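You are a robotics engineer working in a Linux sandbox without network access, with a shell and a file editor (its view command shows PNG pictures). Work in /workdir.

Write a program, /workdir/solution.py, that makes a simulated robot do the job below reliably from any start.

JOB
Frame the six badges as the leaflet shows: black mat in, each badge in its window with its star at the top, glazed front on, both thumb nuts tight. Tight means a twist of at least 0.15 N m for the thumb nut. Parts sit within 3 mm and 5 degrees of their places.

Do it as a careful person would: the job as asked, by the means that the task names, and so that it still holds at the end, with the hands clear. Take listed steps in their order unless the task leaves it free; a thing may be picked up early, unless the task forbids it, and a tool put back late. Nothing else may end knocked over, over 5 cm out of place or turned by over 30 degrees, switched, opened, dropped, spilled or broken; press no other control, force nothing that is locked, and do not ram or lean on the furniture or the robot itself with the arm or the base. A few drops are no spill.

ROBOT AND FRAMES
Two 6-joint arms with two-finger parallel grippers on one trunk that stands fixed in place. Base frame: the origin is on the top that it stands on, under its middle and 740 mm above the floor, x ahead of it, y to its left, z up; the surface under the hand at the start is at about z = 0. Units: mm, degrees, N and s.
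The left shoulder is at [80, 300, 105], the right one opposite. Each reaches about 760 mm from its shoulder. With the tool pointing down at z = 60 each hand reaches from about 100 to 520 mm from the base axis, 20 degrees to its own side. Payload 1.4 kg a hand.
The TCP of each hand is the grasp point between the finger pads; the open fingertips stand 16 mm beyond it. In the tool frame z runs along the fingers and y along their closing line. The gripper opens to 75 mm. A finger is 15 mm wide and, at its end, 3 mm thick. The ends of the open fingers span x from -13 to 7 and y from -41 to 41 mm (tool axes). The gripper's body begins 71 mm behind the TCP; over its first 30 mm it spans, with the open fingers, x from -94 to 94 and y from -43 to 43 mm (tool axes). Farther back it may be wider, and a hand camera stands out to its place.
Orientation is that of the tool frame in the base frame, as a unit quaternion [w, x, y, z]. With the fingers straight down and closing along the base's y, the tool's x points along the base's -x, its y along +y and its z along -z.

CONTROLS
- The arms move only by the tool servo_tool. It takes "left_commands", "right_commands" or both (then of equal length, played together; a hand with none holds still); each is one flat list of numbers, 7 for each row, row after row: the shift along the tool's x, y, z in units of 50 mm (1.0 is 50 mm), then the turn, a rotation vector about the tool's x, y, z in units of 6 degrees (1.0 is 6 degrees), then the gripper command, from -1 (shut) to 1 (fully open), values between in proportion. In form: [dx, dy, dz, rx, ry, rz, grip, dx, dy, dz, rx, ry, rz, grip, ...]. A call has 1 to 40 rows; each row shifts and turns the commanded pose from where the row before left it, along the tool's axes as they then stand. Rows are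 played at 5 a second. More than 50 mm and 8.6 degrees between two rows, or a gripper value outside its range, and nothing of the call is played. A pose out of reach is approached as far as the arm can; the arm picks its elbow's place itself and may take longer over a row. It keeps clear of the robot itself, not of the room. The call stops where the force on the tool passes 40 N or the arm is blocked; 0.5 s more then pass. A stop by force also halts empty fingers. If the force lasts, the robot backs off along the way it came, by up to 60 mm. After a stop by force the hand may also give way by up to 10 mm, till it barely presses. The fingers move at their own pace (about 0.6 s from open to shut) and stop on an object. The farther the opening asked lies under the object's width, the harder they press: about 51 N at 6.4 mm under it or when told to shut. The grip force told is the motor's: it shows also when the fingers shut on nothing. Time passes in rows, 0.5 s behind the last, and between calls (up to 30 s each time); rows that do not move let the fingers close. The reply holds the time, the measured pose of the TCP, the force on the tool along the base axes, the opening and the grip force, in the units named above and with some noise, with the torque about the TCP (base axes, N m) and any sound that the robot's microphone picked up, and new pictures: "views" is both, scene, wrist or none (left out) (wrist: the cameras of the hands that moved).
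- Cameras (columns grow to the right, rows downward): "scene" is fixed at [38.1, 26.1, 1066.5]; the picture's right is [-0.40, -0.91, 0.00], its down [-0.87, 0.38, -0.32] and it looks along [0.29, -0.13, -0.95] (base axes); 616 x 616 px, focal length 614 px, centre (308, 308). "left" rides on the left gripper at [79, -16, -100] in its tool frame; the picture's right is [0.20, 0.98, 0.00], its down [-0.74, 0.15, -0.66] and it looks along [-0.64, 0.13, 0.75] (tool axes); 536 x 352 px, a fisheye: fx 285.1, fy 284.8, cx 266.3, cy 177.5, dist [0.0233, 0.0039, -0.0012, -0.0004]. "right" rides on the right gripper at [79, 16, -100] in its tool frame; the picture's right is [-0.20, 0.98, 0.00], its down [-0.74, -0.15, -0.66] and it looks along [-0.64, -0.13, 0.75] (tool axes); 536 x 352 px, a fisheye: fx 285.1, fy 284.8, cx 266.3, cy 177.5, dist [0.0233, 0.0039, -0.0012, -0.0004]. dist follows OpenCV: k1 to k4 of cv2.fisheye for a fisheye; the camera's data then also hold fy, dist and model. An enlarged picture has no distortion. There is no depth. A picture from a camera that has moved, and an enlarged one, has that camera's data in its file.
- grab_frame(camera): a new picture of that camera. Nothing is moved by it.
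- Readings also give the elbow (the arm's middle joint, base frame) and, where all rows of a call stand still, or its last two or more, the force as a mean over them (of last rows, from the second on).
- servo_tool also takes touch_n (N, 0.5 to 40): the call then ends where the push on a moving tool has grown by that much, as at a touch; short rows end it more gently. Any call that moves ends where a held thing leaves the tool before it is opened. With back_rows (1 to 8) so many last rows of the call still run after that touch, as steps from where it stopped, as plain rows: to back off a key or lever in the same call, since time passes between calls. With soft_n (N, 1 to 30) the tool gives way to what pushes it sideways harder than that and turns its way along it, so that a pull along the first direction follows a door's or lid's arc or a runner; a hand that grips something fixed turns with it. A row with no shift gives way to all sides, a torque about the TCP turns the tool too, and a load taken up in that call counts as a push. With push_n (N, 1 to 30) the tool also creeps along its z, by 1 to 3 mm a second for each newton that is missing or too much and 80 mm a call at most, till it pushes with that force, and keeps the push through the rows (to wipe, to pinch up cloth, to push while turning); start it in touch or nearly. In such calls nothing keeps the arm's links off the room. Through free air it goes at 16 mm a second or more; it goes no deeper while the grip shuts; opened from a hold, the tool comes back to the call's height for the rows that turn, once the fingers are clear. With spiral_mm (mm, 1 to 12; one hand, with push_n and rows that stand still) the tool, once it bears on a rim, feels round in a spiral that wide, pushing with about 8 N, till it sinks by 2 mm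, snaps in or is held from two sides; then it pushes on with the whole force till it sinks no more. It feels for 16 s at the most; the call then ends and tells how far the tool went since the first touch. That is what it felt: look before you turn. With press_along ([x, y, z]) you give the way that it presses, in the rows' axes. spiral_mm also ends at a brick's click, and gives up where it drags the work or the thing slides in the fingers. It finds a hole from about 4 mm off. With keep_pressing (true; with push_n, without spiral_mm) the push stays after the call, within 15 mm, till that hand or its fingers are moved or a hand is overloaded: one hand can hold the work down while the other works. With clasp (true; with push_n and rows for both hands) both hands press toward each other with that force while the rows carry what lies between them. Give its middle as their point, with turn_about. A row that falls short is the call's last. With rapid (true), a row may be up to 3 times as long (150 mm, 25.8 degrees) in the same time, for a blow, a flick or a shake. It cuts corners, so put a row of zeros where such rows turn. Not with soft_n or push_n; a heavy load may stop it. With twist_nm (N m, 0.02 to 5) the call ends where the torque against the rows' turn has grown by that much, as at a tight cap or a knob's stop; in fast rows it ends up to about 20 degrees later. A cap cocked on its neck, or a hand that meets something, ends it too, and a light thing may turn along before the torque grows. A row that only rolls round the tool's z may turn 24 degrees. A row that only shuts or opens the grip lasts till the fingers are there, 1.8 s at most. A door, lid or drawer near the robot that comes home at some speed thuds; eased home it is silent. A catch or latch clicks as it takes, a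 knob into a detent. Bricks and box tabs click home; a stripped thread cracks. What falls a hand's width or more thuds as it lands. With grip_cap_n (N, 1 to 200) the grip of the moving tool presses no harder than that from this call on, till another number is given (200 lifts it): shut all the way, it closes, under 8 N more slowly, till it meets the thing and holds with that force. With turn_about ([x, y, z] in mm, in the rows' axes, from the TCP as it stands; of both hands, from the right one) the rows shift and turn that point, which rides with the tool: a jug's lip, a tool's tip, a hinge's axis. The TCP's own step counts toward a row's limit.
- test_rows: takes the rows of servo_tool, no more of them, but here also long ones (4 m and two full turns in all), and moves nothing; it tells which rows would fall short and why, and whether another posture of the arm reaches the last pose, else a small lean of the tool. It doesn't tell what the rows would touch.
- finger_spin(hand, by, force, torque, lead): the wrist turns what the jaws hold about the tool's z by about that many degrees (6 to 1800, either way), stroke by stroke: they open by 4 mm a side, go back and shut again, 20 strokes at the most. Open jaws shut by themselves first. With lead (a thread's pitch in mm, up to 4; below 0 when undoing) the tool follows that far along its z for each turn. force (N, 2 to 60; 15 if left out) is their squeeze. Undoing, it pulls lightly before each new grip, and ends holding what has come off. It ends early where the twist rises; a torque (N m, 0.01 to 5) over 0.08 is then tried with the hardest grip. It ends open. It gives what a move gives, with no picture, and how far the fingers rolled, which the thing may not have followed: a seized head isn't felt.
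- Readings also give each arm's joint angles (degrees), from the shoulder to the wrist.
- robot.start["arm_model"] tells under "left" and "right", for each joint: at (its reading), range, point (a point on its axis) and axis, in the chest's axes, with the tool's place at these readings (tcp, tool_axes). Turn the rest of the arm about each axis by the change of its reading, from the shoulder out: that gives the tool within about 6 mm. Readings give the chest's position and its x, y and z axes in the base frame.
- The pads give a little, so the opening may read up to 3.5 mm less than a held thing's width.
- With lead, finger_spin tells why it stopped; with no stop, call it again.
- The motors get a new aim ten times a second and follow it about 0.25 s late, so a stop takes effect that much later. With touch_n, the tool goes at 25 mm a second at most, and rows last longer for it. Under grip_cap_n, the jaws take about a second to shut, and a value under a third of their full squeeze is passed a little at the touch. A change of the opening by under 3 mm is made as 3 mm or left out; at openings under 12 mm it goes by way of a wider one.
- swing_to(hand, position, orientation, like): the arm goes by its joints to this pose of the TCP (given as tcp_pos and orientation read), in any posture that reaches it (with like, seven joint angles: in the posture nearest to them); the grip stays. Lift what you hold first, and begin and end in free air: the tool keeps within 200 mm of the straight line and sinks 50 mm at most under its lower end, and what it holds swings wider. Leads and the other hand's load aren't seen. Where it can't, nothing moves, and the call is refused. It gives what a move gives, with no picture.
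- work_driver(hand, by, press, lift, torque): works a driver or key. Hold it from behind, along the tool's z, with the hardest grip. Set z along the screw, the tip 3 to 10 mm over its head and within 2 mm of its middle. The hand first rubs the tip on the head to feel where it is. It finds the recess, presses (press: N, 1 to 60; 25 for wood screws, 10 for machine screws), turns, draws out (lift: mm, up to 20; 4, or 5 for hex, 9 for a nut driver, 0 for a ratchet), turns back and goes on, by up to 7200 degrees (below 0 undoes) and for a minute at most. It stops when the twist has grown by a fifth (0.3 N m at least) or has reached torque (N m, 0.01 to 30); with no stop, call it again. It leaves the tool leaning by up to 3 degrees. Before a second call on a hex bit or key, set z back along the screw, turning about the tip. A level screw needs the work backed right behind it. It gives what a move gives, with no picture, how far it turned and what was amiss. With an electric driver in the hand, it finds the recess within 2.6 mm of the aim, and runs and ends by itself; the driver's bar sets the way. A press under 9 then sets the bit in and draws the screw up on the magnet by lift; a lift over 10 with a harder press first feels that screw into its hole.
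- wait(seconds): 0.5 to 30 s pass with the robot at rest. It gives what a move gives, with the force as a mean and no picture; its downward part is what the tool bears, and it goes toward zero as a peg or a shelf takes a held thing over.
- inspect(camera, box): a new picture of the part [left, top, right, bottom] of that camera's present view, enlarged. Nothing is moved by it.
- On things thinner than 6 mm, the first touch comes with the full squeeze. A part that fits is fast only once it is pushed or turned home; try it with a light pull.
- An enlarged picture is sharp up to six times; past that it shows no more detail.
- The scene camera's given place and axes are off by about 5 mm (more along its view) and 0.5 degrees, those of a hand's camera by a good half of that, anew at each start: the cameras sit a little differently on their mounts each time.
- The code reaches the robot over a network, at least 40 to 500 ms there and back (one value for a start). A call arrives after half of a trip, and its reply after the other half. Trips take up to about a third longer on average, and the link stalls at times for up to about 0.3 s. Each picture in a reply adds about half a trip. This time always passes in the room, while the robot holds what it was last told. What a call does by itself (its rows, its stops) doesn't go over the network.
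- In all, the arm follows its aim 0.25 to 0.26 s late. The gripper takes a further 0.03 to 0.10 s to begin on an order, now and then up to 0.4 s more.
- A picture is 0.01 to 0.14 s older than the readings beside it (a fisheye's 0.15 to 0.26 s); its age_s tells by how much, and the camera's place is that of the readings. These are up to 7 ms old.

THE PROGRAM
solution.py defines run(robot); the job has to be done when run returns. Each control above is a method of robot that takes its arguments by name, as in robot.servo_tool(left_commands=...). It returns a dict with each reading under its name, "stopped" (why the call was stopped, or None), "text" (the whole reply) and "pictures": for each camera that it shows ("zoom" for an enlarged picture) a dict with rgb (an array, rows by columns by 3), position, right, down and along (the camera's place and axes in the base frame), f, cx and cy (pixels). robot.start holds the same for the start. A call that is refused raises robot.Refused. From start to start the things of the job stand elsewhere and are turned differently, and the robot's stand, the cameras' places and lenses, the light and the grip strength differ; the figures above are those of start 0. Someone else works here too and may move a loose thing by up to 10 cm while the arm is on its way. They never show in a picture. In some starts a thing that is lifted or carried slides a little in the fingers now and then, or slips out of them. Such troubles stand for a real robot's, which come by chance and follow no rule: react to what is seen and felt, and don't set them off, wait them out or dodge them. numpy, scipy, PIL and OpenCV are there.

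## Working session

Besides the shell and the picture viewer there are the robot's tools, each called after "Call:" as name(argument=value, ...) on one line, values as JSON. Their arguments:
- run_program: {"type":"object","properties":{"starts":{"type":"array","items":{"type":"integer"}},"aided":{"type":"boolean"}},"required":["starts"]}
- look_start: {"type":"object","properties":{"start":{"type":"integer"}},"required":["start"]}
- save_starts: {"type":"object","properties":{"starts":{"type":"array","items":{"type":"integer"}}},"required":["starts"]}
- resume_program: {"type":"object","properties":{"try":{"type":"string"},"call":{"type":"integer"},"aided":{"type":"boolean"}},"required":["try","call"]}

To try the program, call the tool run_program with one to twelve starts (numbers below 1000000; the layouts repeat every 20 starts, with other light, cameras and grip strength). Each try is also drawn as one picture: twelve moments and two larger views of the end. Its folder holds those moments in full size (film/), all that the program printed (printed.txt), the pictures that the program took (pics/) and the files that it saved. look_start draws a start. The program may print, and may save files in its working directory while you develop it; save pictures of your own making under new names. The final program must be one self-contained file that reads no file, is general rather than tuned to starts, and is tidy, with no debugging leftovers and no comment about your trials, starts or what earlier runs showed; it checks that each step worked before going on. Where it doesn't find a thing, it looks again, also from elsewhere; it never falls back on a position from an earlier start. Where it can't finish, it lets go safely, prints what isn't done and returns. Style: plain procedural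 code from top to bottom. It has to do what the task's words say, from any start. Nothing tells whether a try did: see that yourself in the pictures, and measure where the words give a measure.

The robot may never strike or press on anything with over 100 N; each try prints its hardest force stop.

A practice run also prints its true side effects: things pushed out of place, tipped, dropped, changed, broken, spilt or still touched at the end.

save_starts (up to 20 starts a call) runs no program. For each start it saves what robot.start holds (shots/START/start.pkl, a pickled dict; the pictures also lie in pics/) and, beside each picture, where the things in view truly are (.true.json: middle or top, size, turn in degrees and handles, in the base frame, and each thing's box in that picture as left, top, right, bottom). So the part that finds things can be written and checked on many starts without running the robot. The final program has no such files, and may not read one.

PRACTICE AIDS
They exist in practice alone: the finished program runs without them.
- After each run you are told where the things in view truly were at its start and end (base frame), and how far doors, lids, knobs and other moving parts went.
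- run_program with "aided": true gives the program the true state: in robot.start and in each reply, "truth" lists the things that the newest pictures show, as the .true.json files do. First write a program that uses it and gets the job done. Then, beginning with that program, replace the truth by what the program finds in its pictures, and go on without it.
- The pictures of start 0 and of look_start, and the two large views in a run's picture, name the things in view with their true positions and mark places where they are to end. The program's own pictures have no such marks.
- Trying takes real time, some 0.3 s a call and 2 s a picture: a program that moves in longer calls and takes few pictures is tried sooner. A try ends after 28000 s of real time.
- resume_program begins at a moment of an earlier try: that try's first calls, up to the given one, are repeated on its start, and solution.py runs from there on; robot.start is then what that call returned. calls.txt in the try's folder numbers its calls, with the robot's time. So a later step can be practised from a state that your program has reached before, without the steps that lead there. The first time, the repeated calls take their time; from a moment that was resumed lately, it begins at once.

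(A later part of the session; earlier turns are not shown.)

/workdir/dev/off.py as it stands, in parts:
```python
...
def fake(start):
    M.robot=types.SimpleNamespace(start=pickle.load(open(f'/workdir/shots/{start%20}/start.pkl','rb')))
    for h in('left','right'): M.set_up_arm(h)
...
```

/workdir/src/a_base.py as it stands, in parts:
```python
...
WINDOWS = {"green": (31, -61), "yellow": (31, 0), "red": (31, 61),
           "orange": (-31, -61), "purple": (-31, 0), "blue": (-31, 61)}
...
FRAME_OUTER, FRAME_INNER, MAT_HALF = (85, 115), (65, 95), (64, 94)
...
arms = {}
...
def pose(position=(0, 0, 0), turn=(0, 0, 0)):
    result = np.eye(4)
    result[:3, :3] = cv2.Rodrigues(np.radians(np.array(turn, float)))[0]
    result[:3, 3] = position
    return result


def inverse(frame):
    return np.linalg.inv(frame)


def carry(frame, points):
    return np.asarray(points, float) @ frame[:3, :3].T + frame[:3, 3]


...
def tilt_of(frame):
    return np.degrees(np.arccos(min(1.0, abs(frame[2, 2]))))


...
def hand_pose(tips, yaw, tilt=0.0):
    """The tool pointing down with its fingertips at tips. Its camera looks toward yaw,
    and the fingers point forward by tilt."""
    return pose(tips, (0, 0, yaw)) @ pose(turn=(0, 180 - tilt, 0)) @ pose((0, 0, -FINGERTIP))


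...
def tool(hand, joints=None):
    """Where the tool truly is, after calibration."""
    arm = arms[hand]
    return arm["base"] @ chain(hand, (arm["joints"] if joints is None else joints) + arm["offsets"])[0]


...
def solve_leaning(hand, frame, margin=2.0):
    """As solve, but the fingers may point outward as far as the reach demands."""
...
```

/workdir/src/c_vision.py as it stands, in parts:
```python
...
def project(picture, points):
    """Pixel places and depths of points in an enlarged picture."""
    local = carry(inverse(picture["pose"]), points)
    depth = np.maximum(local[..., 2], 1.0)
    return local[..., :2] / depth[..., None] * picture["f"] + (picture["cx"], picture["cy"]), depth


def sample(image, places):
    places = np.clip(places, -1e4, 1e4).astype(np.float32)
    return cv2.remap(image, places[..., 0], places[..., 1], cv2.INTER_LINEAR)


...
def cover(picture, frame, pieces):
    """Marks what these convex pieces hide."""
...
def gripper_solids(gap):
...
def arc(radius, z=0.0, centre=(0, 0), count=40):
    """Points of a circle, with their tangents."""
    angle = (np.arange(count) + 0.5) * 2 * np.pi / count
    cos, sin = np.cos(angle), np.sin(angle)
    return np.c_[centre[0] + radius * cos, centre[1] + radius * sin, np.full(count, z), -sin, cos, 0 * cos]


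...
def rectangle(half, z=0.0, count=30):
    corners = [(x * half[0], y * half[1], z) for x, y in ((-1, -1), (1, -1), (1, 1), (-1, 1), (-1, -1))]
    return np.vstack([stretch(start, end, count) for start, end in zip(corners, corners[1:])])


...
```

```bash
cd /workdir; cat src/e_handle.py src/f_steps.py; cat dev/hooks.py dev/x2.py dev/x3.py
```

```text
# ---------------------------------------------------------------- choosing a grasp

def grasps(kind):
    """Tool poses in a thing's frame, each with a cost."""
    if kind == "mat":
        return [(tilt + abs(y) / 10, hand_pose((0, y, -6), yaw, tilt))
                for y in (0, -61, 61) for yaw in (90, -90) for tilt in range(0, 25, 2)]
    if kind == "front":
        return [(tilt + (x > 0) * 20, hand_pose((x, 0, -9), yaw, tilt))
                for x in (-75, 75) for yaw in (90, -90) for tilt in range(0, 21, 4)]
    if kind == "nut":
        return [(0, hand_pose((0, 0, -9), yaw)) for yaw in range(-180, 180, 15)]
    return [(tilt, hand_pose((0, 0, -5.7 + 0.08 * tilt), yaw, tilt))
            for yaw in range(-180, 180, 15) for tilt in range(0, 15, 2)]


def finger_room(frame, gap, name):
    """How far the fingers, opened to gap, stay from the other things, and the gripper from the trunk."""
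    sides = [(7, 3, 16), (-7, 3, 16), (7, 5, 6), (-4, 5, 6), (-14.5, 5, 6), (7, 9, -9), (-26, 9, -9)]
    points = carry(frame, [(x, side * (gap / 2 + y), z) for x, y, z in sides for side in (-1, 1)])
    body = carry(frame, block((-94, 0, 110), (-45, 45), [-90]))
    room = np.hypot(body[:, 0], body[:, 1]).min() - TRUNK_RADIUS
    for other, place in things.items():
        if other in (name, "mat"):
            continue
        x, y, _ = np.abs(carry(inverse(place), points)).T
        if other in ("box", "front"):
            aside = np.abs(np.maximum(x - 75, y - 105)) - 10
        else:
            aside = np.hypot(x, y) - (BADGE_RADIUS if other in WINDOWS else NUT_RADIUS)
        room = min(room, np.maximum(aside, 2 * (points[:, 2] - place[2, 3])).min())
    return room


def roll_of(hand, frame):
    """How far the tool in this pose is rolled from looking away from its arm's axis."""
    return wrapped(yaw_of(frame) + 180 - bearing(hand, frame[:3, 3])[0])


def turned_for(hand, place, grasp, roll=0.0):
    """The place, turned about its upright axis so that the hand in this grasp has that roll."""
    return moved(place, turn=(0, 0, roll - roll_of(hand, place @ grasp)))


def choose_grasp(name, goal, any_turn):
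    """The hand and the grasp that serve best both where the thing lies and at goal, or None."""
    kind = kind_of(name)
    opening, width, _ = GRIPS[kind]
    options = []
    for cost, grasp in grasps(kind):
        start = things[name] @ grasp
        cost += 3 * max(0, 3 - finger_room(start, opening, name))
        for hand in arms:
            end = (turned_for(hand, goal, grasp) if any_turn else goal) @ grasp
            roll = max(abs(roll_of(hand, frame)) for frame in (start, end))
            if roll < 113 and max(bearing(hand, frame[:3, 3])[1] for frame in (start, end)) < 570:
                crowding = 3 * max(0, 3 - finger_room(end, width + 4, name))
                options.append((cost + crowding + roll / 40, hand, grasp, (start, end)))
    for _, hand, grasp, ends in sorted(options, key=lambda option: option[0]):
        if all(solve(hand, raised(end, height), 4.0) is not None for end in ends for height in (HOVER[kind], 0)):
            return hand, grasp
    return None


# ---------------------------------------------------------------- picking up and setting down

def look_over(hand, name, frame, margin=8):
    """A picture of a thing in this pose."""
    return look(hand, carry(frame, np.vstack(solids(name)) * (1 + margin / SIZES[kind_of(name)])))


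def track(name, picture, tilt=0.7):
    """Measures a thing anew near the pose in which it was last seen. Its tilt is good to about tilt."""
    frame, share = measure([picture], kind_of(name), things[name], (4, 4, 3, tilt, tilt, 2), 5)
    if share > 0.65:
        things[name] = frame
    elif not spot(picture, name, things[name][:3, 3], 25, (20, 20, 6, tilt, tilt, 6)):
        raise RuntimeError(f"the {name} is not where it was")


def check_hold(hand, picture):
    """Measures how the held thing sits in the fingers, and marks what it hides."""
    arm = arms[hand]
    name = arm["held"]
    if not holds(hand):
        raise RuntimeError(f"the {name} is no longer in the hand")
    frame, share = measure([picture], kind_of(name), tool(hand) @ arm["in hand"], (4, 4, 3, 4, 4, 4), 4)
    if share < 0.6:
        raise RuntimeError(f"the {name} has shifted in the hand")
    arm["in hand"], things[name] = inverse(tool(hand)) @ frame, frame
    cover(picture, frame, solids(name))


def holds(hand):
    arm = arms[hand]
    return arm["held"] is not None and abs(arm["gap"] - GRIPS[kind_of(arm["held"])][1]) < 5


def pick_up(hand, name, grasp):
    """Takes the thing. Gives False, with the hand empty, if it is not where it was seen."""
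    arm, kind = arms[hand], kind_of(name)
    opening, _, squeeze = GRIPS[kind]
    planned = things[name]
    set_gap(hand, opening)
    travel(hand, raised(planned @ grasp, 45))
    if not spot(look_over(hand, name, planned, 25), name, planned[:3, 3], 25, arm["spread"]):
        search(name)
        return False
    if np.abs(difference(things[name], planned)[3:]).max() > 8:
        return False
    above = 5 - carry(grasp, (0, 0, FINGERTIP))[2]
    for _ in range(3):
        settle(hand, raised(things[name] @ grasp, above), 1.0, 2)
        track(name, look_over(hand, name, things[name]))
        goal = things[name] @ grasp
        error = difference(goal, tool(hand))
        if np.linalg.norm(error[:2]) > 12 or np.abs(error[3:]).max() > 8:
            return False
        if np.linalg.norm(error[:2]) < (1.2 if kind == "nut" else 2.0):
            break
    expect_free(sink(hand, goal[2, 3]))
    set_gap(hand, 0, squeeze)
    arm["held"], arm["taken from"], arm["in hand"] = name, things[name], inverse(tool(hand)) @ things[name]
    arm["in hand"][1, 3] = inverse(grasp)[1, 3]
    if not holds(hand):
        raise RuntimeError(f"the fingers missed the {name}")
    expect_free(sink(hand, goal[2, 3] + 14, 3))
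    return True


def carry_over(hand, goal, height, within=2.0):
    """Brings the held thing to height above goal."""
    arm = arms[hand]
    target = raised(goal, height) @ inverse(arm["in hand"])
    if np.linalg.norm(difference(target, tool(hand))[:2]) > 15:
        travel(hand, raised(target, 8))
    return settle(hand, target, within, 3 if within > 1 else 6, SIZES[kind_of(arm["held"])])


def lower(hand, goal):
    """Takes the held thing straight down to goal's height, and on until it rests."""
    expect_free(sink(hand, (goal @ inverse(arms[hand]["in hand"]))[2, 3] + 1))
    for _ in range(6):
        height = tool(hand)[2, 3]
        expect_free(sink(hand, height - 2.5, 1.0))
        if height - tool(hand)[2, 3] < 1.2:
            return


def let_go(hand):
    """Opens a little and draws the fingers straight up."""
    arm = arms[hand]
    things[arm["held"]] = tool(hand) @ arm["in hand"]
    set_gap(hand, max(arm["gap"], GRIPS[kind_of(arm["held"])][1]) + 5)
    arm["held"] = None
    sink(hand, tool(hand)[2, 3] + 22, 4)


def set_down(hand, place):
    carry_over(hand, place, 12)
    lower(hand, place)
    let_go(hand)


def relay(name):
    """Lays a thing on the table before the board, where either hand can take it."""
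    kind = kind_of(name)
    for y in (0, 50, -50, 100, -100) if kind in ("badge", "nut") else ():
        place = pose((things["box"][0, 3] - 130 - SIZES[kind], y, THICKNESS[kind]))
        others = [frame for other, frame in things.items() if other != name]
        choice = choose_grasp(name, place, True)
        if choice and all(np.linalg.norm(difference(frame, place)[:2]) > 75 for frame in others):
            hand, grasp = choice
            if pick_up(hand, name, grasp):
                set_down(hand, turned_for(hand, place, grasp))
            return
    del things[name]
    raise RuntimeError(f"no hand reaches the {name}")


def fetch(name, goal):
    """Takes the thing in a hand that can bring it to goal, and gives that hand."""
    if name not in things:
        search(name)
    for _ in range(6):
        choice = choose_grasp(name, goal, name == "nut")
        if choice is None:
            relay(name)
        elif pick_up(choice[0], name, choice[1]):
            return choice[0]
    raise RuntimeError(f"the {name} could not be picked up")


def free_hands():
    """After a mishap: puts back what a hand still holds, and notes where a lost thing fell."""
    take_readings(robot.wait(seconds=1.0))
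    for hand, arm in arms.items():
        name = arm["held"]
        if name and holds(hand):
            set_down(hand, arm["taken from"])
        elif name:
            lost = levelled(tool(hand) @ arm["in hand"])
            things[name], arm["held"] = raised(lost, arm["taken from"][2, 3] - lost[2, 3]), None
            set_gap(hand, arm["gap"] + 6)


# ---------------------------------------------------------------- the leaflet's steps

def place_of(name):
    """Where a part belongs."""
    x, y = WINDOWS.get(name, (0, 0))
    bed = 0 if name == "front" else -BOX_DEPTH
    return things["box"] @ pose((x, y, bed + THICKNESS[kind_of(name)]))


def misplacement(name):
    """How far a part is from its place, along that place's axes."""
    return difference(inverse(place_of(name)) @ things[name], np.eye(4))


def put_mat():
    hand = fetch("mat", place_of("mat"))
    for height in (HOVER["mat"] + 8, HOVER["mat"]):
        carry_over(hand, place_of("mat"), height)
        picture = look_over(hand, "box", things["box"])
        check_hold(hand, picture)
        track("box", picture)
    carry_over(hand, place_of("mat"), HOVER["mat"] - 2, 0.8)
    expect_free(sink(hand, (place_of("mat") @ inverse(arms[hand]["in hand"]))[2, 3] + 2))
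    let_go(hand)
    travel(hand, raised(tool(hand), 40))
    picture = look_over(hand, "box", things["box"])
    track("box", picture)
    cover(picture, things["box"], solids("box"))
    things["mat"] = place_of("mat")
    track("mat", picture, 4)
    error = misplacement("mat")
    return abs(error[2]) < 2.5 and np.abs(error[3:5]).max() < 1.5


def track_window(name, picture):
    """Measures the badge's window anew, and moves the box's pose along with it."""
    guess = raised(place_of(name), THICKNESS["mat"] - THICKNESS["badge"])
    frame, share = measure([picture], "window", guess, (4, 4, 2, 0.3, 0.3, 0.01), 5)
    if share < 0.6:
        raise RuntimeError(f"the window for the {name} badge does not show")
    things["box"] = moved(things["box"], difference(frame, guess)[:3])


def badge_is_in(name):
    error = misplacement(name)
    return np.linalg.norm(error[:2]) < 3 and abs(error[2]) < 2.5 and np.linalg.norm(error[3:5]) < 2.3 and abs(error[5]) < 3


def put_badge(name):
    hand = fetch(name, place_of(name))
    carry_over(hand, place_of(name), HOVER["badge"])
    picture = look_over(hand, name, raised(place_of(name), 8), 14)
    check_hold(hand, picture)
    track_window(name, picture)
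    carry_over(hand, place_of(name), 8, 0.7)
    expect_free(sink(hand, (place_of(name) @ inverse(arms[hand]["in hand"]))[2, 3] + 0.5))
    let_go(hand)
    things[name] = place_of(name)
    track(name, look_over(hand, name, things[name]), 5)
    return badge_is_in(name)


def persist(step, *arguments):
    """Tries a step until it has worked, clearing up after each mishap."""
    for _ in range(8):
        try:
            free_hands()
            if step(*arguments):
                return True
        except RuntimeError as trouble:
            print(f"Trouble: {trouble}.")
    return False




# ======== development hooks ========
import pickle as _pk, time as _time, os as _os, copy as _copy, types as _types, traceback as _tb
from PIL import Image as _Image
np.set_printoptions(linewidth=220, suppress=True, precision=2)
_D = dict(n=0, calls=0, t0=_time.time(), clock=0, log=open('log.txt', 'w'), depth=0)
def six(T): return np.r_[T[:3, 3], difference(T, levelled(T))[3:5], yaw_of(T)]
def say(*a): print(f"[{_D['calls']:3d} {_D['clock']:4.0f}s]", *a, file=_D['log'], flush=True)
def _wrap_robot(real):
    w = _types.SimpleNamespace(start=real.start, Refused=real.Refused)
    def mk(name):
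        def f(**k):
            _D['calls'] += 1
            r = getattr(real, name)(**k)
            _D['clock'] = r.get('clock', _D['clock'])
            if name != 'inspect': _D['last'] = r
            if name not in ('inspect', 'grab_frame') and [l for l in r['text'].split('\n') if l.strip() and not l.startswith(('left', 'right', 'chest', 'clock'))]:
                say('!!', name, {a: b for a, b in k.items() if 'commands' not in a}, '|', r.get('stopped'), '|', [l for l in r['text'].split('\n') if not l.startswith(('left', 'right', 'chest', 'clock'))], 'gaps', r.get('left_finger_gap'), r.get('right_finger_gap'))
            return r
        return f
    for n in ('servo_tool', 'inspect', 'grab_frame', 'wait', 'finger_spin', 'test_rows', 'swing_to'): setattr(w, n, mk(n))
    return w
_look = look
def look(camera, points):
    p = _look(camera, points); _D['n'] += 1; p['id'] = _D['n']
    _Image.fromarray(p['rgb']).save(f"p{_D['n']:03d}.png")
    meta = {k: v for k, v in p.items() if k not in ('rgb', 'colour', 'free')}
    meta.update(cam=camera, things=dict(things), arm=dict(arms[camera]) if camera in arms else None, tool=tool(camera) if camera in arms else None)
    _pk.dump(meta, open(f"p{_D['n']:03d}.pkl", 'wb')); return p
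_fit = fit
def fit(pictures, shape, guess, spread, reach, *a, **k):
    T, q = _fit(pictures, shape, guess, spread, reach, *a, **k)
    with open('fits.pkl', 'ab') as f: _pk.dump(dict(ids=[p['id'] for p in pictures], shape=shape, guess=guess, spread=spread, reach=reach, T=T, q=q, free=[np.packbits(p['free'] > .5) for p in pictures] if q > .4 or reach < 12 and shape not in ('ring', 'nut') else None), f)
    if shape != 'ring' and (q > .4 or reach < 12 and shape != 'nut') and not (shape == 'badge' and reach < 1): say('  fit', [p['id'] for p in pictures], shape, six(T), 'd', difference(T, guess), f'q {q:.2f}')
    return T, q
def _trace(name):
    f = globals().get(name)
    if f is None: return
    def g(*a, **k):
        short = lambda v: six(v) if isinstance(v, np.ndarray) and v.shape == (4, 4) else '..' if isinstance(v, (list, dict)) or callable(v) else v
        if name in _BEFORE: say('>', name, *map(short, a))
        try: r = f(*a, **k)
        except RuntimeError as e:
            if not hasattr(e, 'told'): e.told = 1; say('XX', name, e)
            raise
        if name == 'spot': say('  spot', a[0]['id'], a[1], r, six(things[a[1]]) if r else '')
        elif name in _AFTER: say(' ', name, *map(short, a), '->', *(map(short, r) if isinstance(r, tuple) else [short(r)]))
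        return r
    globals()[name] = g
_BEFORE = ['search', 'calibrate', 'pick_up', 'put_mat', 'put_badge', 'put_front', 'put_nut', 'relay', 'set_down', 'lower']
_AFTER = ['settle', 'adjust', 'choose_grasp', 'misplacement', 'spot']
for _n in set(_BEFORE + _AFTER): _trace(_n)
def force(hand): return np.array(_D['last'][hand + '_ft_force'])
_sink = sink
def sink(hand, height, *a, **k):
    s = tool(hand); r = _sink(hand, height, *a, **k)
    say('  sink', hand, f'{s[2,3]:.1f}->{height:.1f}', 'err', difference(tool(hand), raised(s, height - s[2, 3])), 'F', force(hand)); return r
_set_gap = set_gap
def set_gap(hand, gap, *a, **k):
    r = _set_gap(hand, gap, *a, **k); say('  gap', hand, gap, '->', arms[hand]['gap'], r[hand + '_gripper_force']); return r
def checkpoint(tag):
    _pk.dump(dict(arms=arms, things=things, start={k: v for k, v in robot.start.items() if k != 'truth'}, calls=_D['calls']), open(f'state_{tag}.pkl', 'wb')); say('== checkpoint', tag, 'real', round(_time.time() - _D['t0']))
def restore(real, tag):
    "after resume_program: takes the state of the try named in /workdir/tmp/resume.txt"
    global robot
    st = _pk.load(open(f"/workdir/runs/{open('/workdir/tmp/resume.txt').read().strip()}/state_{tag}.pkl", 'rb'))
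    robot = _wrap_robot(real); robot.start = st['start']; arms.update(st['arms']); things.update(st['things']); _D['calls'] = st['calls']
    take_readings(robot.wait(seconds=0.5))
def begin(real):
    global robot
    robot = _wrap_robot(real)
    for h in SIDE: set_up_arm(h)
def run(real):
    begin(real)
    search('box'); things['box']=pose(np.r_[things['box'][:2,3],BOX_TOP],(0,0,yaw_of(things['box'])))
    for h in('left','right'):
        calibrate(h); a=arms[h]; say(h,a['offsets'],six(a['base']),difference(a['mount'],a['stated mount']))
    checkpoint('cal')
    try:
        say('MAT',persist(put_mat)); checkpoint('mat')
        for n in WINDOWS:
            say('BADGE',n,persist(put_badge,n)); checkpoint(n)
    except Exception: print(_tb.format_exc()[-600:])
def both(hand, tag):
    box = things['box']
    p = look(hand, carry(raised(box, 40), rectangle((130, 160))[:, :3]))
    r = robot.grab_frame(camera=hand); _Image.fromarray(r['pictures'][hand]['rgb']).save(f'fish_{tag}.png')
    check_hold(hand, p); track('box', p); misplacement('front')
    q = look('right', carry(raised(box, 20), rectangle((105, 135))[:, :3]))
    F, s = measure([q], 'front', things['front'], (8, 8, 5, 2, 2, 2), 8)
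    e = difference(inverse(_D['box0']) @ F, pose((0, 0, 15))); say('OBSERVER', e, s)
    return e
def run(real):
    restore(real, 'blue')
    hand = fetch("front", place_of("front"))
    box = things['box']
    set_gap('right', 75)
    go_over('right', hand_pose(box[:3, 3] + (0, -275, 150), 85, 14))
    arms['right']['parked'] = True
    q = look('right', carry(raised(box, 20), rectangle((105, 135))[:, :3]))
    _D['box0'], s = measure([q], 'box', box, (8, 8, 5, 2, 2, 2), 8)
    carry_over(hand, place_of("front"), HOVER["front"] + 8); both(hand, 'a')
    checkpoint('hover')
    for k in range(3):
        carry_over(hand, place_of("front"), 28, 0.6); both(hand, f'b{k}')
        z = (place_of("front") @ inverse(arms[hand]["in hand"]))[2, 3]
        sink(hand, z + 16, 1.5); e = both(hand, f'c{k}')
        sink(hand, z + 30, 2)
```

```bash
cd /workdir; cat dev/x4.py dev/off.py dev/show.py dev/build.sh; cat runs/015_start0/log.txt | tail -70
```

```text
def run(real):
    begin(real)
    hand='right'; arm=arms[hand]
    for tips,yaw in (((321,72,25),0),((280,-100,45),40)):
        goal=hand_pose(tips,yaw); travel(hand,raised(goal,10))
        joints = solve_leaning(hand, goal, 3.0)
        down = np.linalg.solve(chain(hand, joints)[1], [0, 0, -1, 0, 0, 0])
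        sign = np.where(np.abs(down) > 0.02, np.sign(down), 1); back = sign*[0.8, 0.5, 0.7, 0.7, 0.8, 1.0]
        say('down',down,joints)
        def rep(tag): say(tag,(arm['joints']-joints)*sign,difference(tool(hand),tool(hand,joints))[[0,1,2,5]])
        for k in range(5):
            path = line(hand, tool(hand), tool(hand, joints - back), 8)
            follow(hand, path + [joints - back * s for s in (1, 0.9, 0.7, 0.5, 0.3, 0.15, 0.05, 0)]); rep('A')
        take_readings(robot.wait(seconds=1.5)); rep('  wait')
        for k in range(3):
            path = line(hand, tool(hand), tool(hand, joints - back*1.3), 8)
            follow(hand, path + [joints - back * s for s in (1.3, 1.2, 1, 0.8, 0.65, 0.55, 0.5)]); rep('B')
            for i in range(5):
                short=np.maximum((joints-arm['joints'])*sign,0); q=arm['joints']; sl=arm['slack'].copy()
                follow(hand,[q+sign*short*.7*s for s in (.5,1)]); rep('    b')
"offline helpers: loads the program's parts"
import sys,os,glob,pickle,types,json,time
import numpy as np, cv2
from PIL import Image
np.set_printoptions(linewidth=200,suppress=True,precision=2)
M=types.ModuleType('M')
for f in sorted(glob.glob('/workdir/src/[a-y]_*.py')): exec(compile(open(f).read(),f,'exec'),M.__dict__)
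globals().update({k:v for k,v in M.__dict__.items() if not k.startswith('__') and k!='robot'})
def fake(start):
    M.robot=types.SimpleNamespace(start=pickle.load(open(f'/workdir/shots/{start%20}/start.pkl','rb')))
    for h in('left','right'): M.set_up_arm(h)
def oldlog(run):
    "pictures of the early experiments"
    out={}; fake(int(run.split('start')[1]))
    for e in pickle.load(open(run+'/log.pkl','rb')):
        p=dict(e['pic']); p['rgb']=np.array(Image.open(f"{run}/{e['name']}.png").convert('RGB'))
        if 'dist' in p: continue
        p['pose']=camera_pose(p); p['free']=np.pad(np.ones(np.array(p['rgb'].shape[:2])-8,np.float32),4)
        p['colour']=cv2.GaussianBlur(p['rgb'].astype(np.float32),(0,0),.7); p['cam']=h=e['cam']
        if h!='scene':
            p['gap']=e['read'][h+'_finger_gap']; p['tool']=p['pose']@inverse(arms[h]['mount']); cover(p,p['tool'],gripper_solids(p['gap']))
            p['joints']=unchain(h,p['tool'],np.array(e['read'][h+'_joint angles'])[JOINTS])
        out[e['name']]=p
    return out
def draw(p,items=(),scale=1,mask=True,label=None):
    im=cv2.resize(p['rgb'],None,fx=scale,fy=scale,interpolation=cv2.INTER_CUBIC)
    if mask:
        m=cv2.resize(p['free'],None,fx=scale,fy=scale,interpolation=cv2.INTER_NEAREST).astype(np.uint8)
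        im[cv2.morphologyEx(m,cv2.MORPH_GRADIENT,np.ones((2,2),np.uint8))>0]=(0,255,255)
    for it in items:
        shape,T=it[:2]; col=it[2] if len(it)>2 else (0,255,0)
        e=outline(shape,carry(inverse(T),p['pose'][:3,3])); u,d=project(p,carry(T,e[:,:3]))
        for a in (u+.5)*scale-.5:
            if np.abs(a).max()<1e4: cv2.circle(im,(int(round(a[0])),int(round(a[1]))),1,col,-1)
    if label: cv2.putText(im,label,(4,16),0,.5,(0,0,0),3); cv2.putText(im,label,(4,16),0,.5,(255,255,255),1)
    return im
def sheet(ims,cols=3,out='/workdir/tmp/a.png',width=1620):
    w=max(i.shape[1] for i in ims); h=max(i.shape[0] for i in ims); rows=(len(ims)+cols-1)//cols
    m=np.zeros((h*rows,w*cols,3),np.uint8)
    for k,i in enumerate(ims): m[(k//cols)*h:(k//cols)*h+i.shape[0],(k%cols)*w:(k%cols)*w+i.shape[1]]=i
    if m.shape[1]>width: m=cv2.resize(m,None,fx=width/m.shape[1],fy=width/m.shape[1],interpolation=cv2.INTER_AREA)
    Image.fromarray(m).save(out)
def six(T): return np.r_[T[:3,3],difference(T,levelled(T))[3:5],yaw_of(T)]
def bundle(views,shape,model,x0,reach=1.0):
    "views: (picture, pose); model(x, eye) -> edges. Fits the shape's parameters with all poses free."
    x=np.array(x0,float); Ts=[T for _,T in views]
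    for it in range(4):
        A=[];b=[];res=[]
        for i,(p,_) in enumerate(views):
            T=Ts[i]; eye=carry(inverse(T),p['pose'][:3,3]); e=model(x,eye)
            pl,n,sh,c=find_edges(p,marking(p['colour'],shape),carry(T,e[:,:3]),e[:,3:]@T[:3,:3].T,reach if it<2 else reach/2); ok=sh&(c>.1)
            f=lambda d,x:((project(p,carry(moved(T,d[:3],d[3:]),model(x,eye)[ok,:3]))[0]-pl[ok])*n[ok]).sum(1)
            d=least_squares(lambda d:np.r_[f(d,x),d*.05],np.zeros(6),loss='cauchy',f_scale=.4).x; r=f(d,x); w=1/np.sqrt(1+(r/.4)**2)
            Jd=np.array([(f(d+k*1e-3,x)-r)/1e-3 for k in np.eye(6)]).T*w[:,None]; Jx=np.array([(f(d,x+k*1e-3)-r)/1e-3 for k in np.eye(len(x))]).T*w[:,None]
            Jx=Jx-Jd@np.linalg.solve(Jd.T@Jd+.0025*np.eye(6),Jd.T@Jx); A.append(Jx); b.append(r*w); res.append(r); Ts[i]=moved(T,d[:3],d[3:])
        A=np.vstack(A); b=np.concatenate(b); H=A.T@A+1e-2*np.eye(len(x)); x=x-np.linalg.solve(H,A.T@b)
        print(x,'+-',np.sqrt(np.diag(np.linalg.inv(H)))*.5,'med res',np.median(np.abs(np.concatenate(res))).round(3))
    return x,Ts
def rundir(r):
    r=str(r); return r if os.path.isdir(r) else sorted(glob.glob(f'/workdir/runs/{r}*' if '_' not in r else '/workdir/runs/'+r.replace('_','_start') if 'start' not in r else '/workdir/runs/'+r))[-1]
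def pic(r,i):
    d=rundir(r); p=pickle.load(open(f'{d}/p{i:03d}.pkl','rb')); p['rgb']=np.array(Image.open(f'{d}/p{i:03d}.png').convert('RGB'))
    p['free']=np.pad(np.ones(np.array(p['rgb'].shape[:2])-8,np.float32),4); p['colour']=cv2.GaussianBlur(p['rgb'].astype(np.float32),(0,0),.7)
    if p['arm']: cover(p,p['tool'],gripper_solids(p['arm']['gap']))
    return p
def fits(r):
    out=[]
    with open(rundir(r)+'/fits.pkl','rb') as f:
        while True:
            try: out.append(pickle.load(f))
            except EOFError: return out
def fitpics(r,F):
    P=[pic(r,i) for i in F['ids']]
    for p,m in zip(P,F['free'] or []): p['free']=np.unpackbits(m).reshape(p['free'].shape).astype(np.float32)
    return P
"show.py COLS RUN ids... [RUN ids...]: pictures with their last fits"
from off import *
ims=[]
for a in sys.argv[2:]:
    if '_' in a: r=a; FF=fits(r); continue
    for i in (range(int(a.split('-')[0]),int(a.split('-')[1])+1) if '-' in a else [int(a)]):
        p=pic(r,i); F=[f for f in FF if i in f['ids'] and f['shape']!='ring' and f['free'] is not None]
        if F: p=fitpics(r,F[-1])[F[-1]['ids'].index(i)]
        ims.append(draw(p,[(f['shape'],f['T'],(0,255,0) if f['q']>.55 else (255,0,0)) for f in F],label=f"{r} #{i} {p['cam']} "+' '.join(f"{f['shape']} {f['q']:.2f}" for f in F[:3])))
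sheet(ims,int(sys.argv[1]))
#!/bin/bash
# build.sh [experiment.py]: program parts + hooks + experiment -> solution.py
cd /workdir; cat src/[a-z]_*.py dev/hooks.py $1 > solution.py; python3 -m py_compile solution.py && wc -l solution.py
[232  570s] > search front
[234  575s]   fit [1] front [444.14 272.89  39.17   0.12  -0.34   0.44] d [ 1.17  1.65  5.17  0.12 -0.34 -1.56] q 1.00
[234  575s]   fit [1] front [347.22  62.7   33.41  -0.06   0.02   0.65] d [ 3.25  4.46 -0.59 -0.06  0.02 -1.35] q 0.58
[234  575s]   fit [1] front [347.2   62.73  33.48  -0.12   0.04   0.63] d [ 3.23  4.49 -0.52 -0.12  0.04 -1.37] q 0.59
[234  575s]   spot 1 front True [444.14 272.89  39.17   0.12  -0.34   0.44]
[234  575s]   choose_grasp front [346.98  14.22  41.23   0.07   0.02   0.61] False -> left [ -75.    0.    7.    0. -180.   90.]
[234  575s] > pick_up left front [ -75.    0.    7.    0. -180.   90.]
[235  579s]   gap left 40 -> 40.0 0.0
[237  585s]   fit [2] front [442.74 272.75  32.76   0.4    0.51   0.13] d [  6.6  -19.15  -6.41   0.39   0.52  -1.87] q 0.98
[237  585s]   spot 2 front True [442.74 272.75  32.76   0.4    0.51   0.13]
[239  592s]   settle left [ 367.81  272.53   54.43    0.39 -179.49   90.12] 1.0 2 -> [-0.25 -0.52 -0.99 -0.02  0.06 -0.05]
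[240  592s]   fit [3] front [443.82 271.57  31.88   0.58   0.27   0.28] d [ 1.08 -1.18 -0.88  0.19 -0.24  0.15] q 1.00
[241  596s]   settle left [ 368.85  271.14   53.23    0.86 -179.73   90.27] 1.0 2 -> [-0.28  0.08  0.82  0.02 -0.02  0.09]
[242  596s]   fit [4] front [443.62 271.48  31.83   0.63   0.4    0.26] d [-0.2  -0.09 -0.05  0.05  0.13 -0.02] q 1.00
[243  599s]   sink left 52.4->39.4 err [-1.16 -0.3  -0.16  0.07  0.09  0.08] F [0.9 0.4 1.7]
[244  601s]   gap left 0 -> 19.4 51.3
[245  603s]   sink left 38.7->53.4 err [-4.16 -0.2  -0.4   0.21  0.89  0.16] F [-0.9  0.8 -5. ]
[246  604s]   gap right 75 -> 74.9 0.0
[248  610s]   fit [5] box [344.93  13.89  23.19  -0.4    0.34   0.89] d [-2.04 -0.35 -3.04 -0.46  0.32  0.28] q 0.99
[251  621s]   settle left [271.97  13.3   85.61  -1.95 179.9   90.62] 2.0 3 115 -> [ 0.65  0.23  0.72 -0.33  0.16 -0.2 ]
[253  621s]   fit [6] front [346.4   14.65  78.48   0.37  -0.06   0.79] d [ 0.07  0.35 -0.24 -0.02  0.07 -0.03] q 0.98
[253  621s]   fit [6] box [348.8   11.87  28.2   -0.18   0.     0.17] d [ 1.83 -2.37  1.97 -0.24 -0.02 -0.44] q 0.97
[253  621s]   misplacement front -> [-2.39  2.63 35.29  0.55 -0.07  0.62]
[254  621s]   fit [7] front [341.72  18.09  74.96  -0.13   0.32   1.03] d [-4.69  3.45 -3.52 -0.5   0.38  0.25] q 0.99
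[254  621s] OBSERVER [-3.46  3.9  36.78  0.27 -0.03  0.14] 0.9934640522875817
[254  621s] == checkpoint hover real 72
[256  629s]   settle left [273.71  11.21  77.71  -0.66 179.82  90.21] 0.6 6 115 -> [-0.12 -0.36  0.58  0.24 -0.06 -0.11]
[258  629s]   fit [8] front [348.96  12.33  70.52  -0.44   0.08   0.29] d [ 0.04 -0.07 -0.03 -0.02  0.02  0.01] q 0.94
[258  629s]   fit [8] box [349.75  11.95  28.35  -0.24   0.21   0.12] d [ 0.95  0.09  0.14 -0.06  0.21 -0.05] q 1.00
[258  629s]   misplacement front -> [-0.94  0.2  27.17 -0.2  -0.13  0.17]
[259  629s]   fit [9] front [344.07  16.29  65.53  -0.97   0.51   0.57] d [-4.88  3.96 -4.98 -0.53  0.43  0.28] q 1.00
[259  629s] OBSERVER [-1.07  2.13 27.35 -0.57  0.17 -0.32] 1.0
[260  634s]   sink left 77.1->66.1 err [ 0.19  0.69  4.6   0.57 -0.71  0.03] F [0.  0.7 4.2]
[262  634s]   fit [10] front [349.09  13.32  65.2    0.11  -0.64   0.27] d [-0.14  0.2   0.15 -0.02 -0.01 -0.04] q 0.98
[262  634s]   fit [10] box [349.19  11.76  27.89  -0.43   0.57  -0.2 ] d [-0.56 -0.19 -0.45 -0.2   0.35 -0.31] q 0.94
[262  634s]   misplacement front -> [-0.48  1.27 22.31  0.54 -1.2   0.47]
[263  634s]   fit [11] front [344.07  17.51  61.45  -0.38  -0.56   0.87] d [-5.02  4.19 -3.75 -0.49  0.07  0.6 ] q 1.00
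[263  634s] OBSERVER [-1.03  3.37 23.27  0.01 -0.91 -0.02] 1.0
[264  639s]   sink left 70.7->80.1 err [ 0.1   0.68 -2.99  0.16 -0.16  0.17] F [ 0.3  0.6 -3.9]
[267  647s]   settle left [ 274.41   11.49   78.01   -0.37 -179.63   89.88] 0.6 6 115 -> [-0.45 -0.09  0.23 -0.22 -0.22 -0.02]
[269  647s]   fit [12] front [349.78  12.02  70.41  -0.3    0.74  -0.2 ] d [ 0.01 -0.    0.03 -0.09 -0.05 -0.03] q 0.98
[269  647s]   fit [12] box [349.28  12.18  28.22  -0.33   0.46   0.01] d [ 0.08  0.42  0.33  0.1  -0.1   0.21] q 1.00
[269  647s]   misplacement front -> [ 0.16 -0.41 27.19  0.03  0.28 -0.21]
[270  647s]   fit [13] front [345.05  16.19  66.39  -0.72   1.13   0.14] d [-4.73  4.17 -4.02 -0.42  0.39  0.34] q 0.99
[270  647s] OBSERVER [-0.11  2.   28.21 -0.32  0.79 -0.75] 0.9936305732484076
[271  652s]   sink left 77.8->66.2 err [ 0.33 -1.56  0.73 -0.17 -0.48  0.25] F [ 1.  -0.1  0.6]
[273  652s]   fit [14] front [350.23  10.72  60.21  -0.47   0.26   0.08] d [ 0.06 -0.05  0.   -0.   -0.    0.02] q 0.99
[273  652s]   fit [14] box [351.48  10.97  27.05  -0.39   0.84  -0.31] d [ 2.2  -1.21 -1.17 -0.06  0.38 -0.32] q 0.98
[273  652s]   misplacement front -> [-1.74 -0.48 18.13 -0.08 -0.58  0.39]
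[274  652s]   fit [15] front [345.41  15.04  55.45  -1.02   0.65   0.36] d [-4.82  4.31 -4.76 -0.55  0.4   0.28] q 0.99
[274  652s] OBSERVER [ 0.3   0.92 17.27 -0.62  0.32 -0.53] 0.9937106918238994
[275  658s]   sink left 67.0->80.2 err [-1.61  2.75 -0.01  0.48  0.49 -0.09] F [-0.5  0.  -4.9]
[278  666s]   settle left [ 276.73   10.88   77.55   -0.72 -179.3    89.77] 0.6 6 115 -> [-0.49 -0.13 -0.21 -0.02 -0.12  0.03]
[280  666s]   fit [16] front [352.06  11.42  70.12  -0.42   1.    -0.44] d [-0.12  0.26  0.02 -0.06  0.03 -0.09] q 0.98
[280  666s]   fit [16] box [350.31  12.02  28.39  -0.32   0.43   0.3 ] d [-1.17  1.05  1.34  0.08 -0.41  0.62] q 1.00
[280  666s]   misplacement front -> [ 1.43 -0.84 26.74 -0.11  0.57 -0.74]
[281  666s]   fit [17] front [346.75  14.59  65.26  -0.76   1.39  -0.21] d [-5.31  3.17 -4.86 -0.33  0.39  0.24] q 0.99
[281  666s] OBSERVER [ 1.57  0.39 27.08 -0.35  1.05 -1.09] 0.9936708860759493
[282  671s]   sink left 77.8->66.3 err [ 0.56  0.13  3.95  0.73 -1.35 -0.12] F [ 0.5 -1.9  4.7]
[284  671s]   fit [18] front [352.9   11.1   64.42   0.51  -0.5   -0.46] d [ 0.12 -0.38  0.06  0.2  -0.15  0.1 ] q 0.98
[284  671s]   fit [18] box [349.99  11.63  27.66  -0.01   0.38   0.45] d [-0.32 -0.4  -0.73  0.3  -0.04  0.15] q 0.93
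[284  671s]   misplacement front -> [ 2.66 -0.55 21.78  0.52 -0.88 -0.91]
[285  671s]   fit [19] front [347.64  13.27  61.43  -0.1   -0.22  -0.3 ] d [-5.26  2.17 -2.99 -0.6   0.28  0.16] q 0.96
[285  671s] OBSERVER [ 2.47 -0.92 23.24  0.3  -0.57 -1.19] 0.9627329192546584
[286  676s]   sink left 70.2->80.3 err [-0.3   1.4  -2.49  0.16  0.16 -0.  ] F [ 0.   0.8 -4.3]
```

View /workdir/start0/pics/000_scene.png

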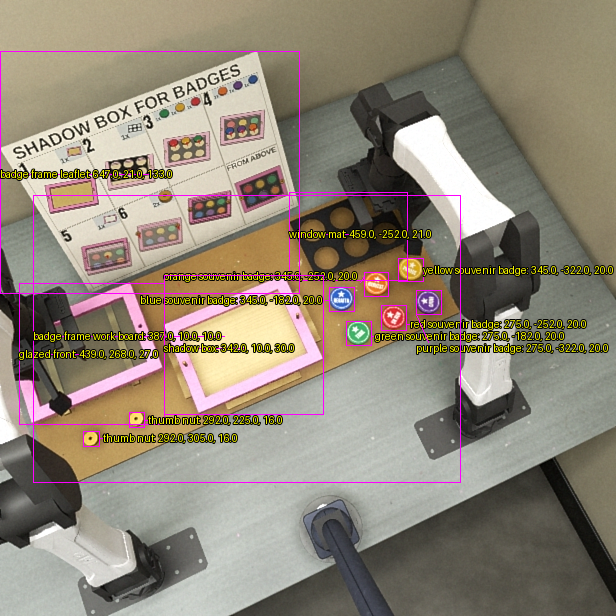

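```bash
cd /workdir/dev; python3 show.py 3 015_0 5 8 9 14 15 11; ls ../runs/015_start0 | head -80
```

```text
calls.txt
film
film.png
fish_a.png
fish_b0.png
fish_b1.png
fish_b2.png
fish_c0.png
fish_c1.png
fish_c2.png
fits.pkl
log.txt
p001.pkl
p001.png
p002.pkl
p002.png
p003.pkl
p003.png
p004.pkl
p004.png
p005.pkl
p005.png
p006.pkl
p006.png
p007.pkl
p007.png
p008.pkl
p008.png
p009.pkl
p009.png
p010.pkl
p010.png
p011.pkl
p011.png
p012.pkl
p012.png
p013.pkl
p013.png
p014.pkl
p014.png
p015.pkl
p015.png
p016.pkl
p016.png
p017.pkl
p017.png
p018.pkl
p018.png
p019.pkl
p019.png
pics
printed.txt
solution.py
state_hover.pkl
```

View /workdir/tmp/a.png

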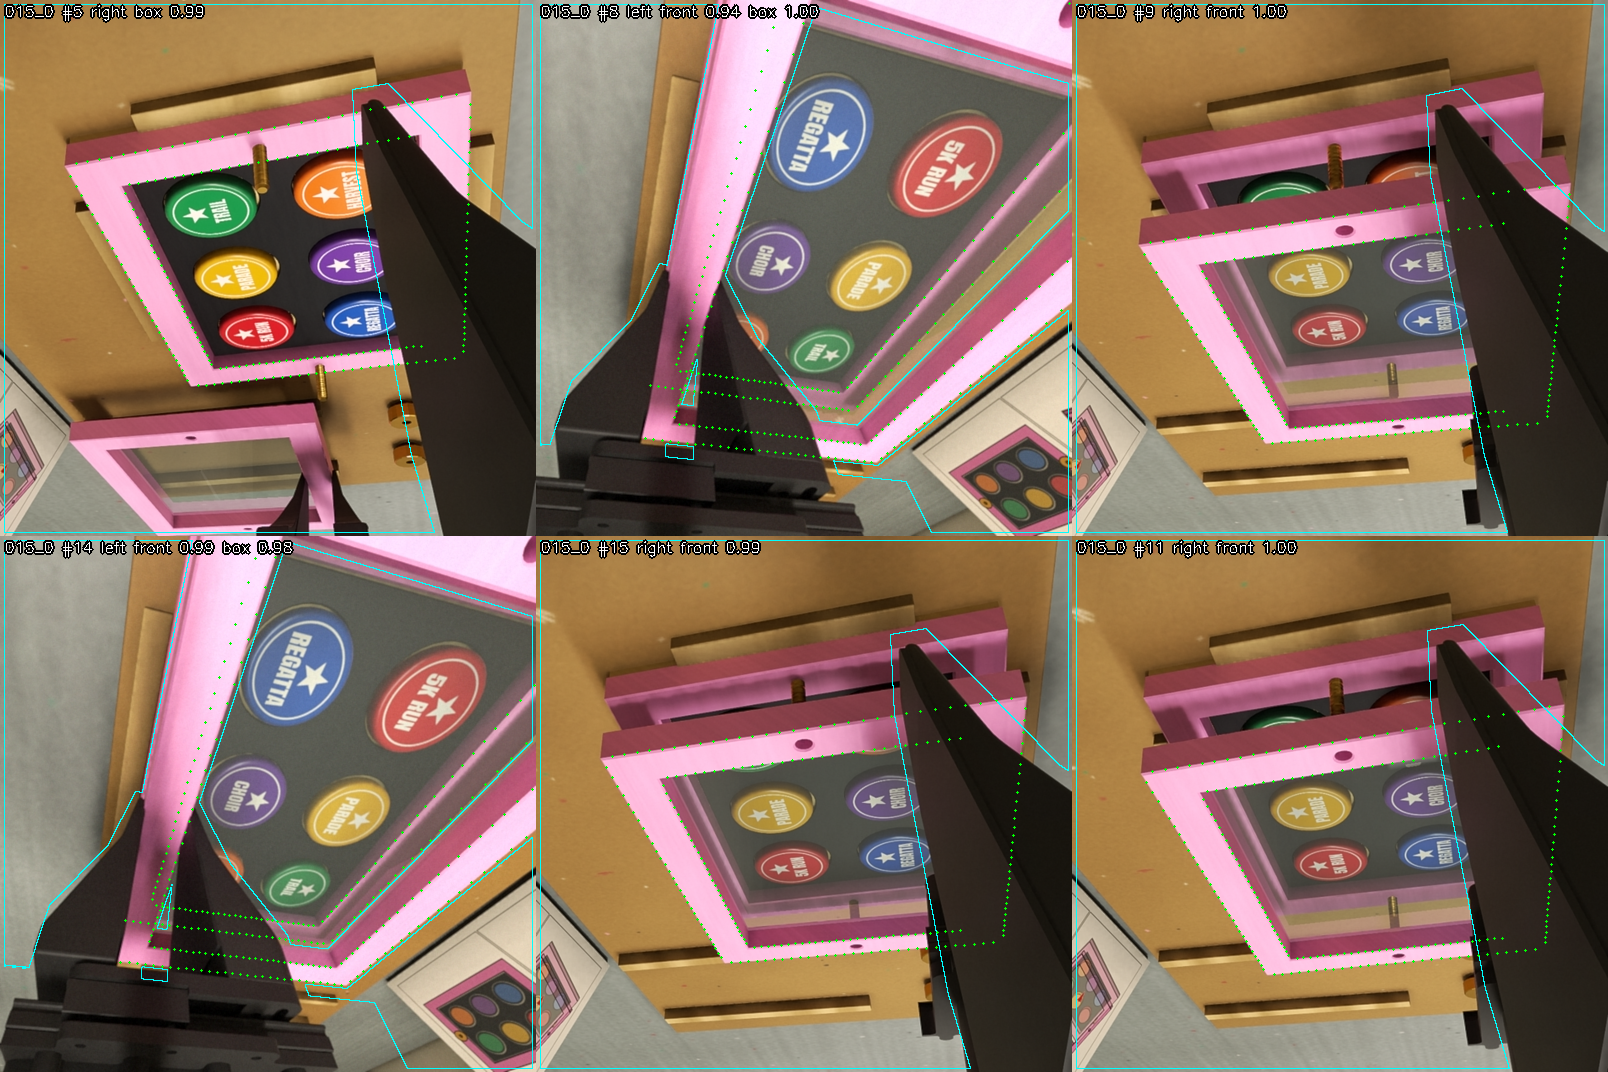

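```bash
cd /workdir/dev; cat > t6.py <<'E'
from off import *
fake(0)
for box in ((342,10),(342,160),(292,10)):
  B=pose((*box,27))
  for h in (80,100,120):
    for dy in (-60,-40,-20):
      for dx in (-12,-6,0,6,12):
        T=hand_pose(B[:3,3]+(dx,dy,h),-90); q=solve_leaning('left',T); T=tool('left',q); C=T@arms['left']['mount']
        p=dict(pose=C,f=150,cx=400,cy=400,free=np.ones((800,800),np.float32)); cover(p,T,gripper_solids(75))
        def vis(P):
            u=project(p,P)[0]; l=carry(inverse(C),P); a=np.hypot(l[:,0],l[:,1]); ang=np.arctan2(a,l[:,2]); px=l[:,:2]/a[:,None]*(285*ang*(1+.0233*ang**2))[:,None]
            return ((sample(p['free'],u[None])[0]>.99)&(np.abs(px[:,0])<220)&(np.abs(px[:,1])<172)).mean()
        v=[vis(carry(B,arc(18,-4,w)[:,:3])) for w in WINDOWS.values()]
        e=carry(B,rectangle(FRAME_OUTER)[:,:3]); i=carry(B,rectangle(FRAME_INNER)[:,:3])
        if min(v)>.85: print(box,h,dy,dx,'tilt',round(tilt_of(T)),np.array(v),np.array([vis(e[k*30:k*30+30]) for k in range(4)]),np.array([vis(i[k*30:k*30+30]) for k in range(4)]))
E
python3 t6.py
```

```text
(no output)
```

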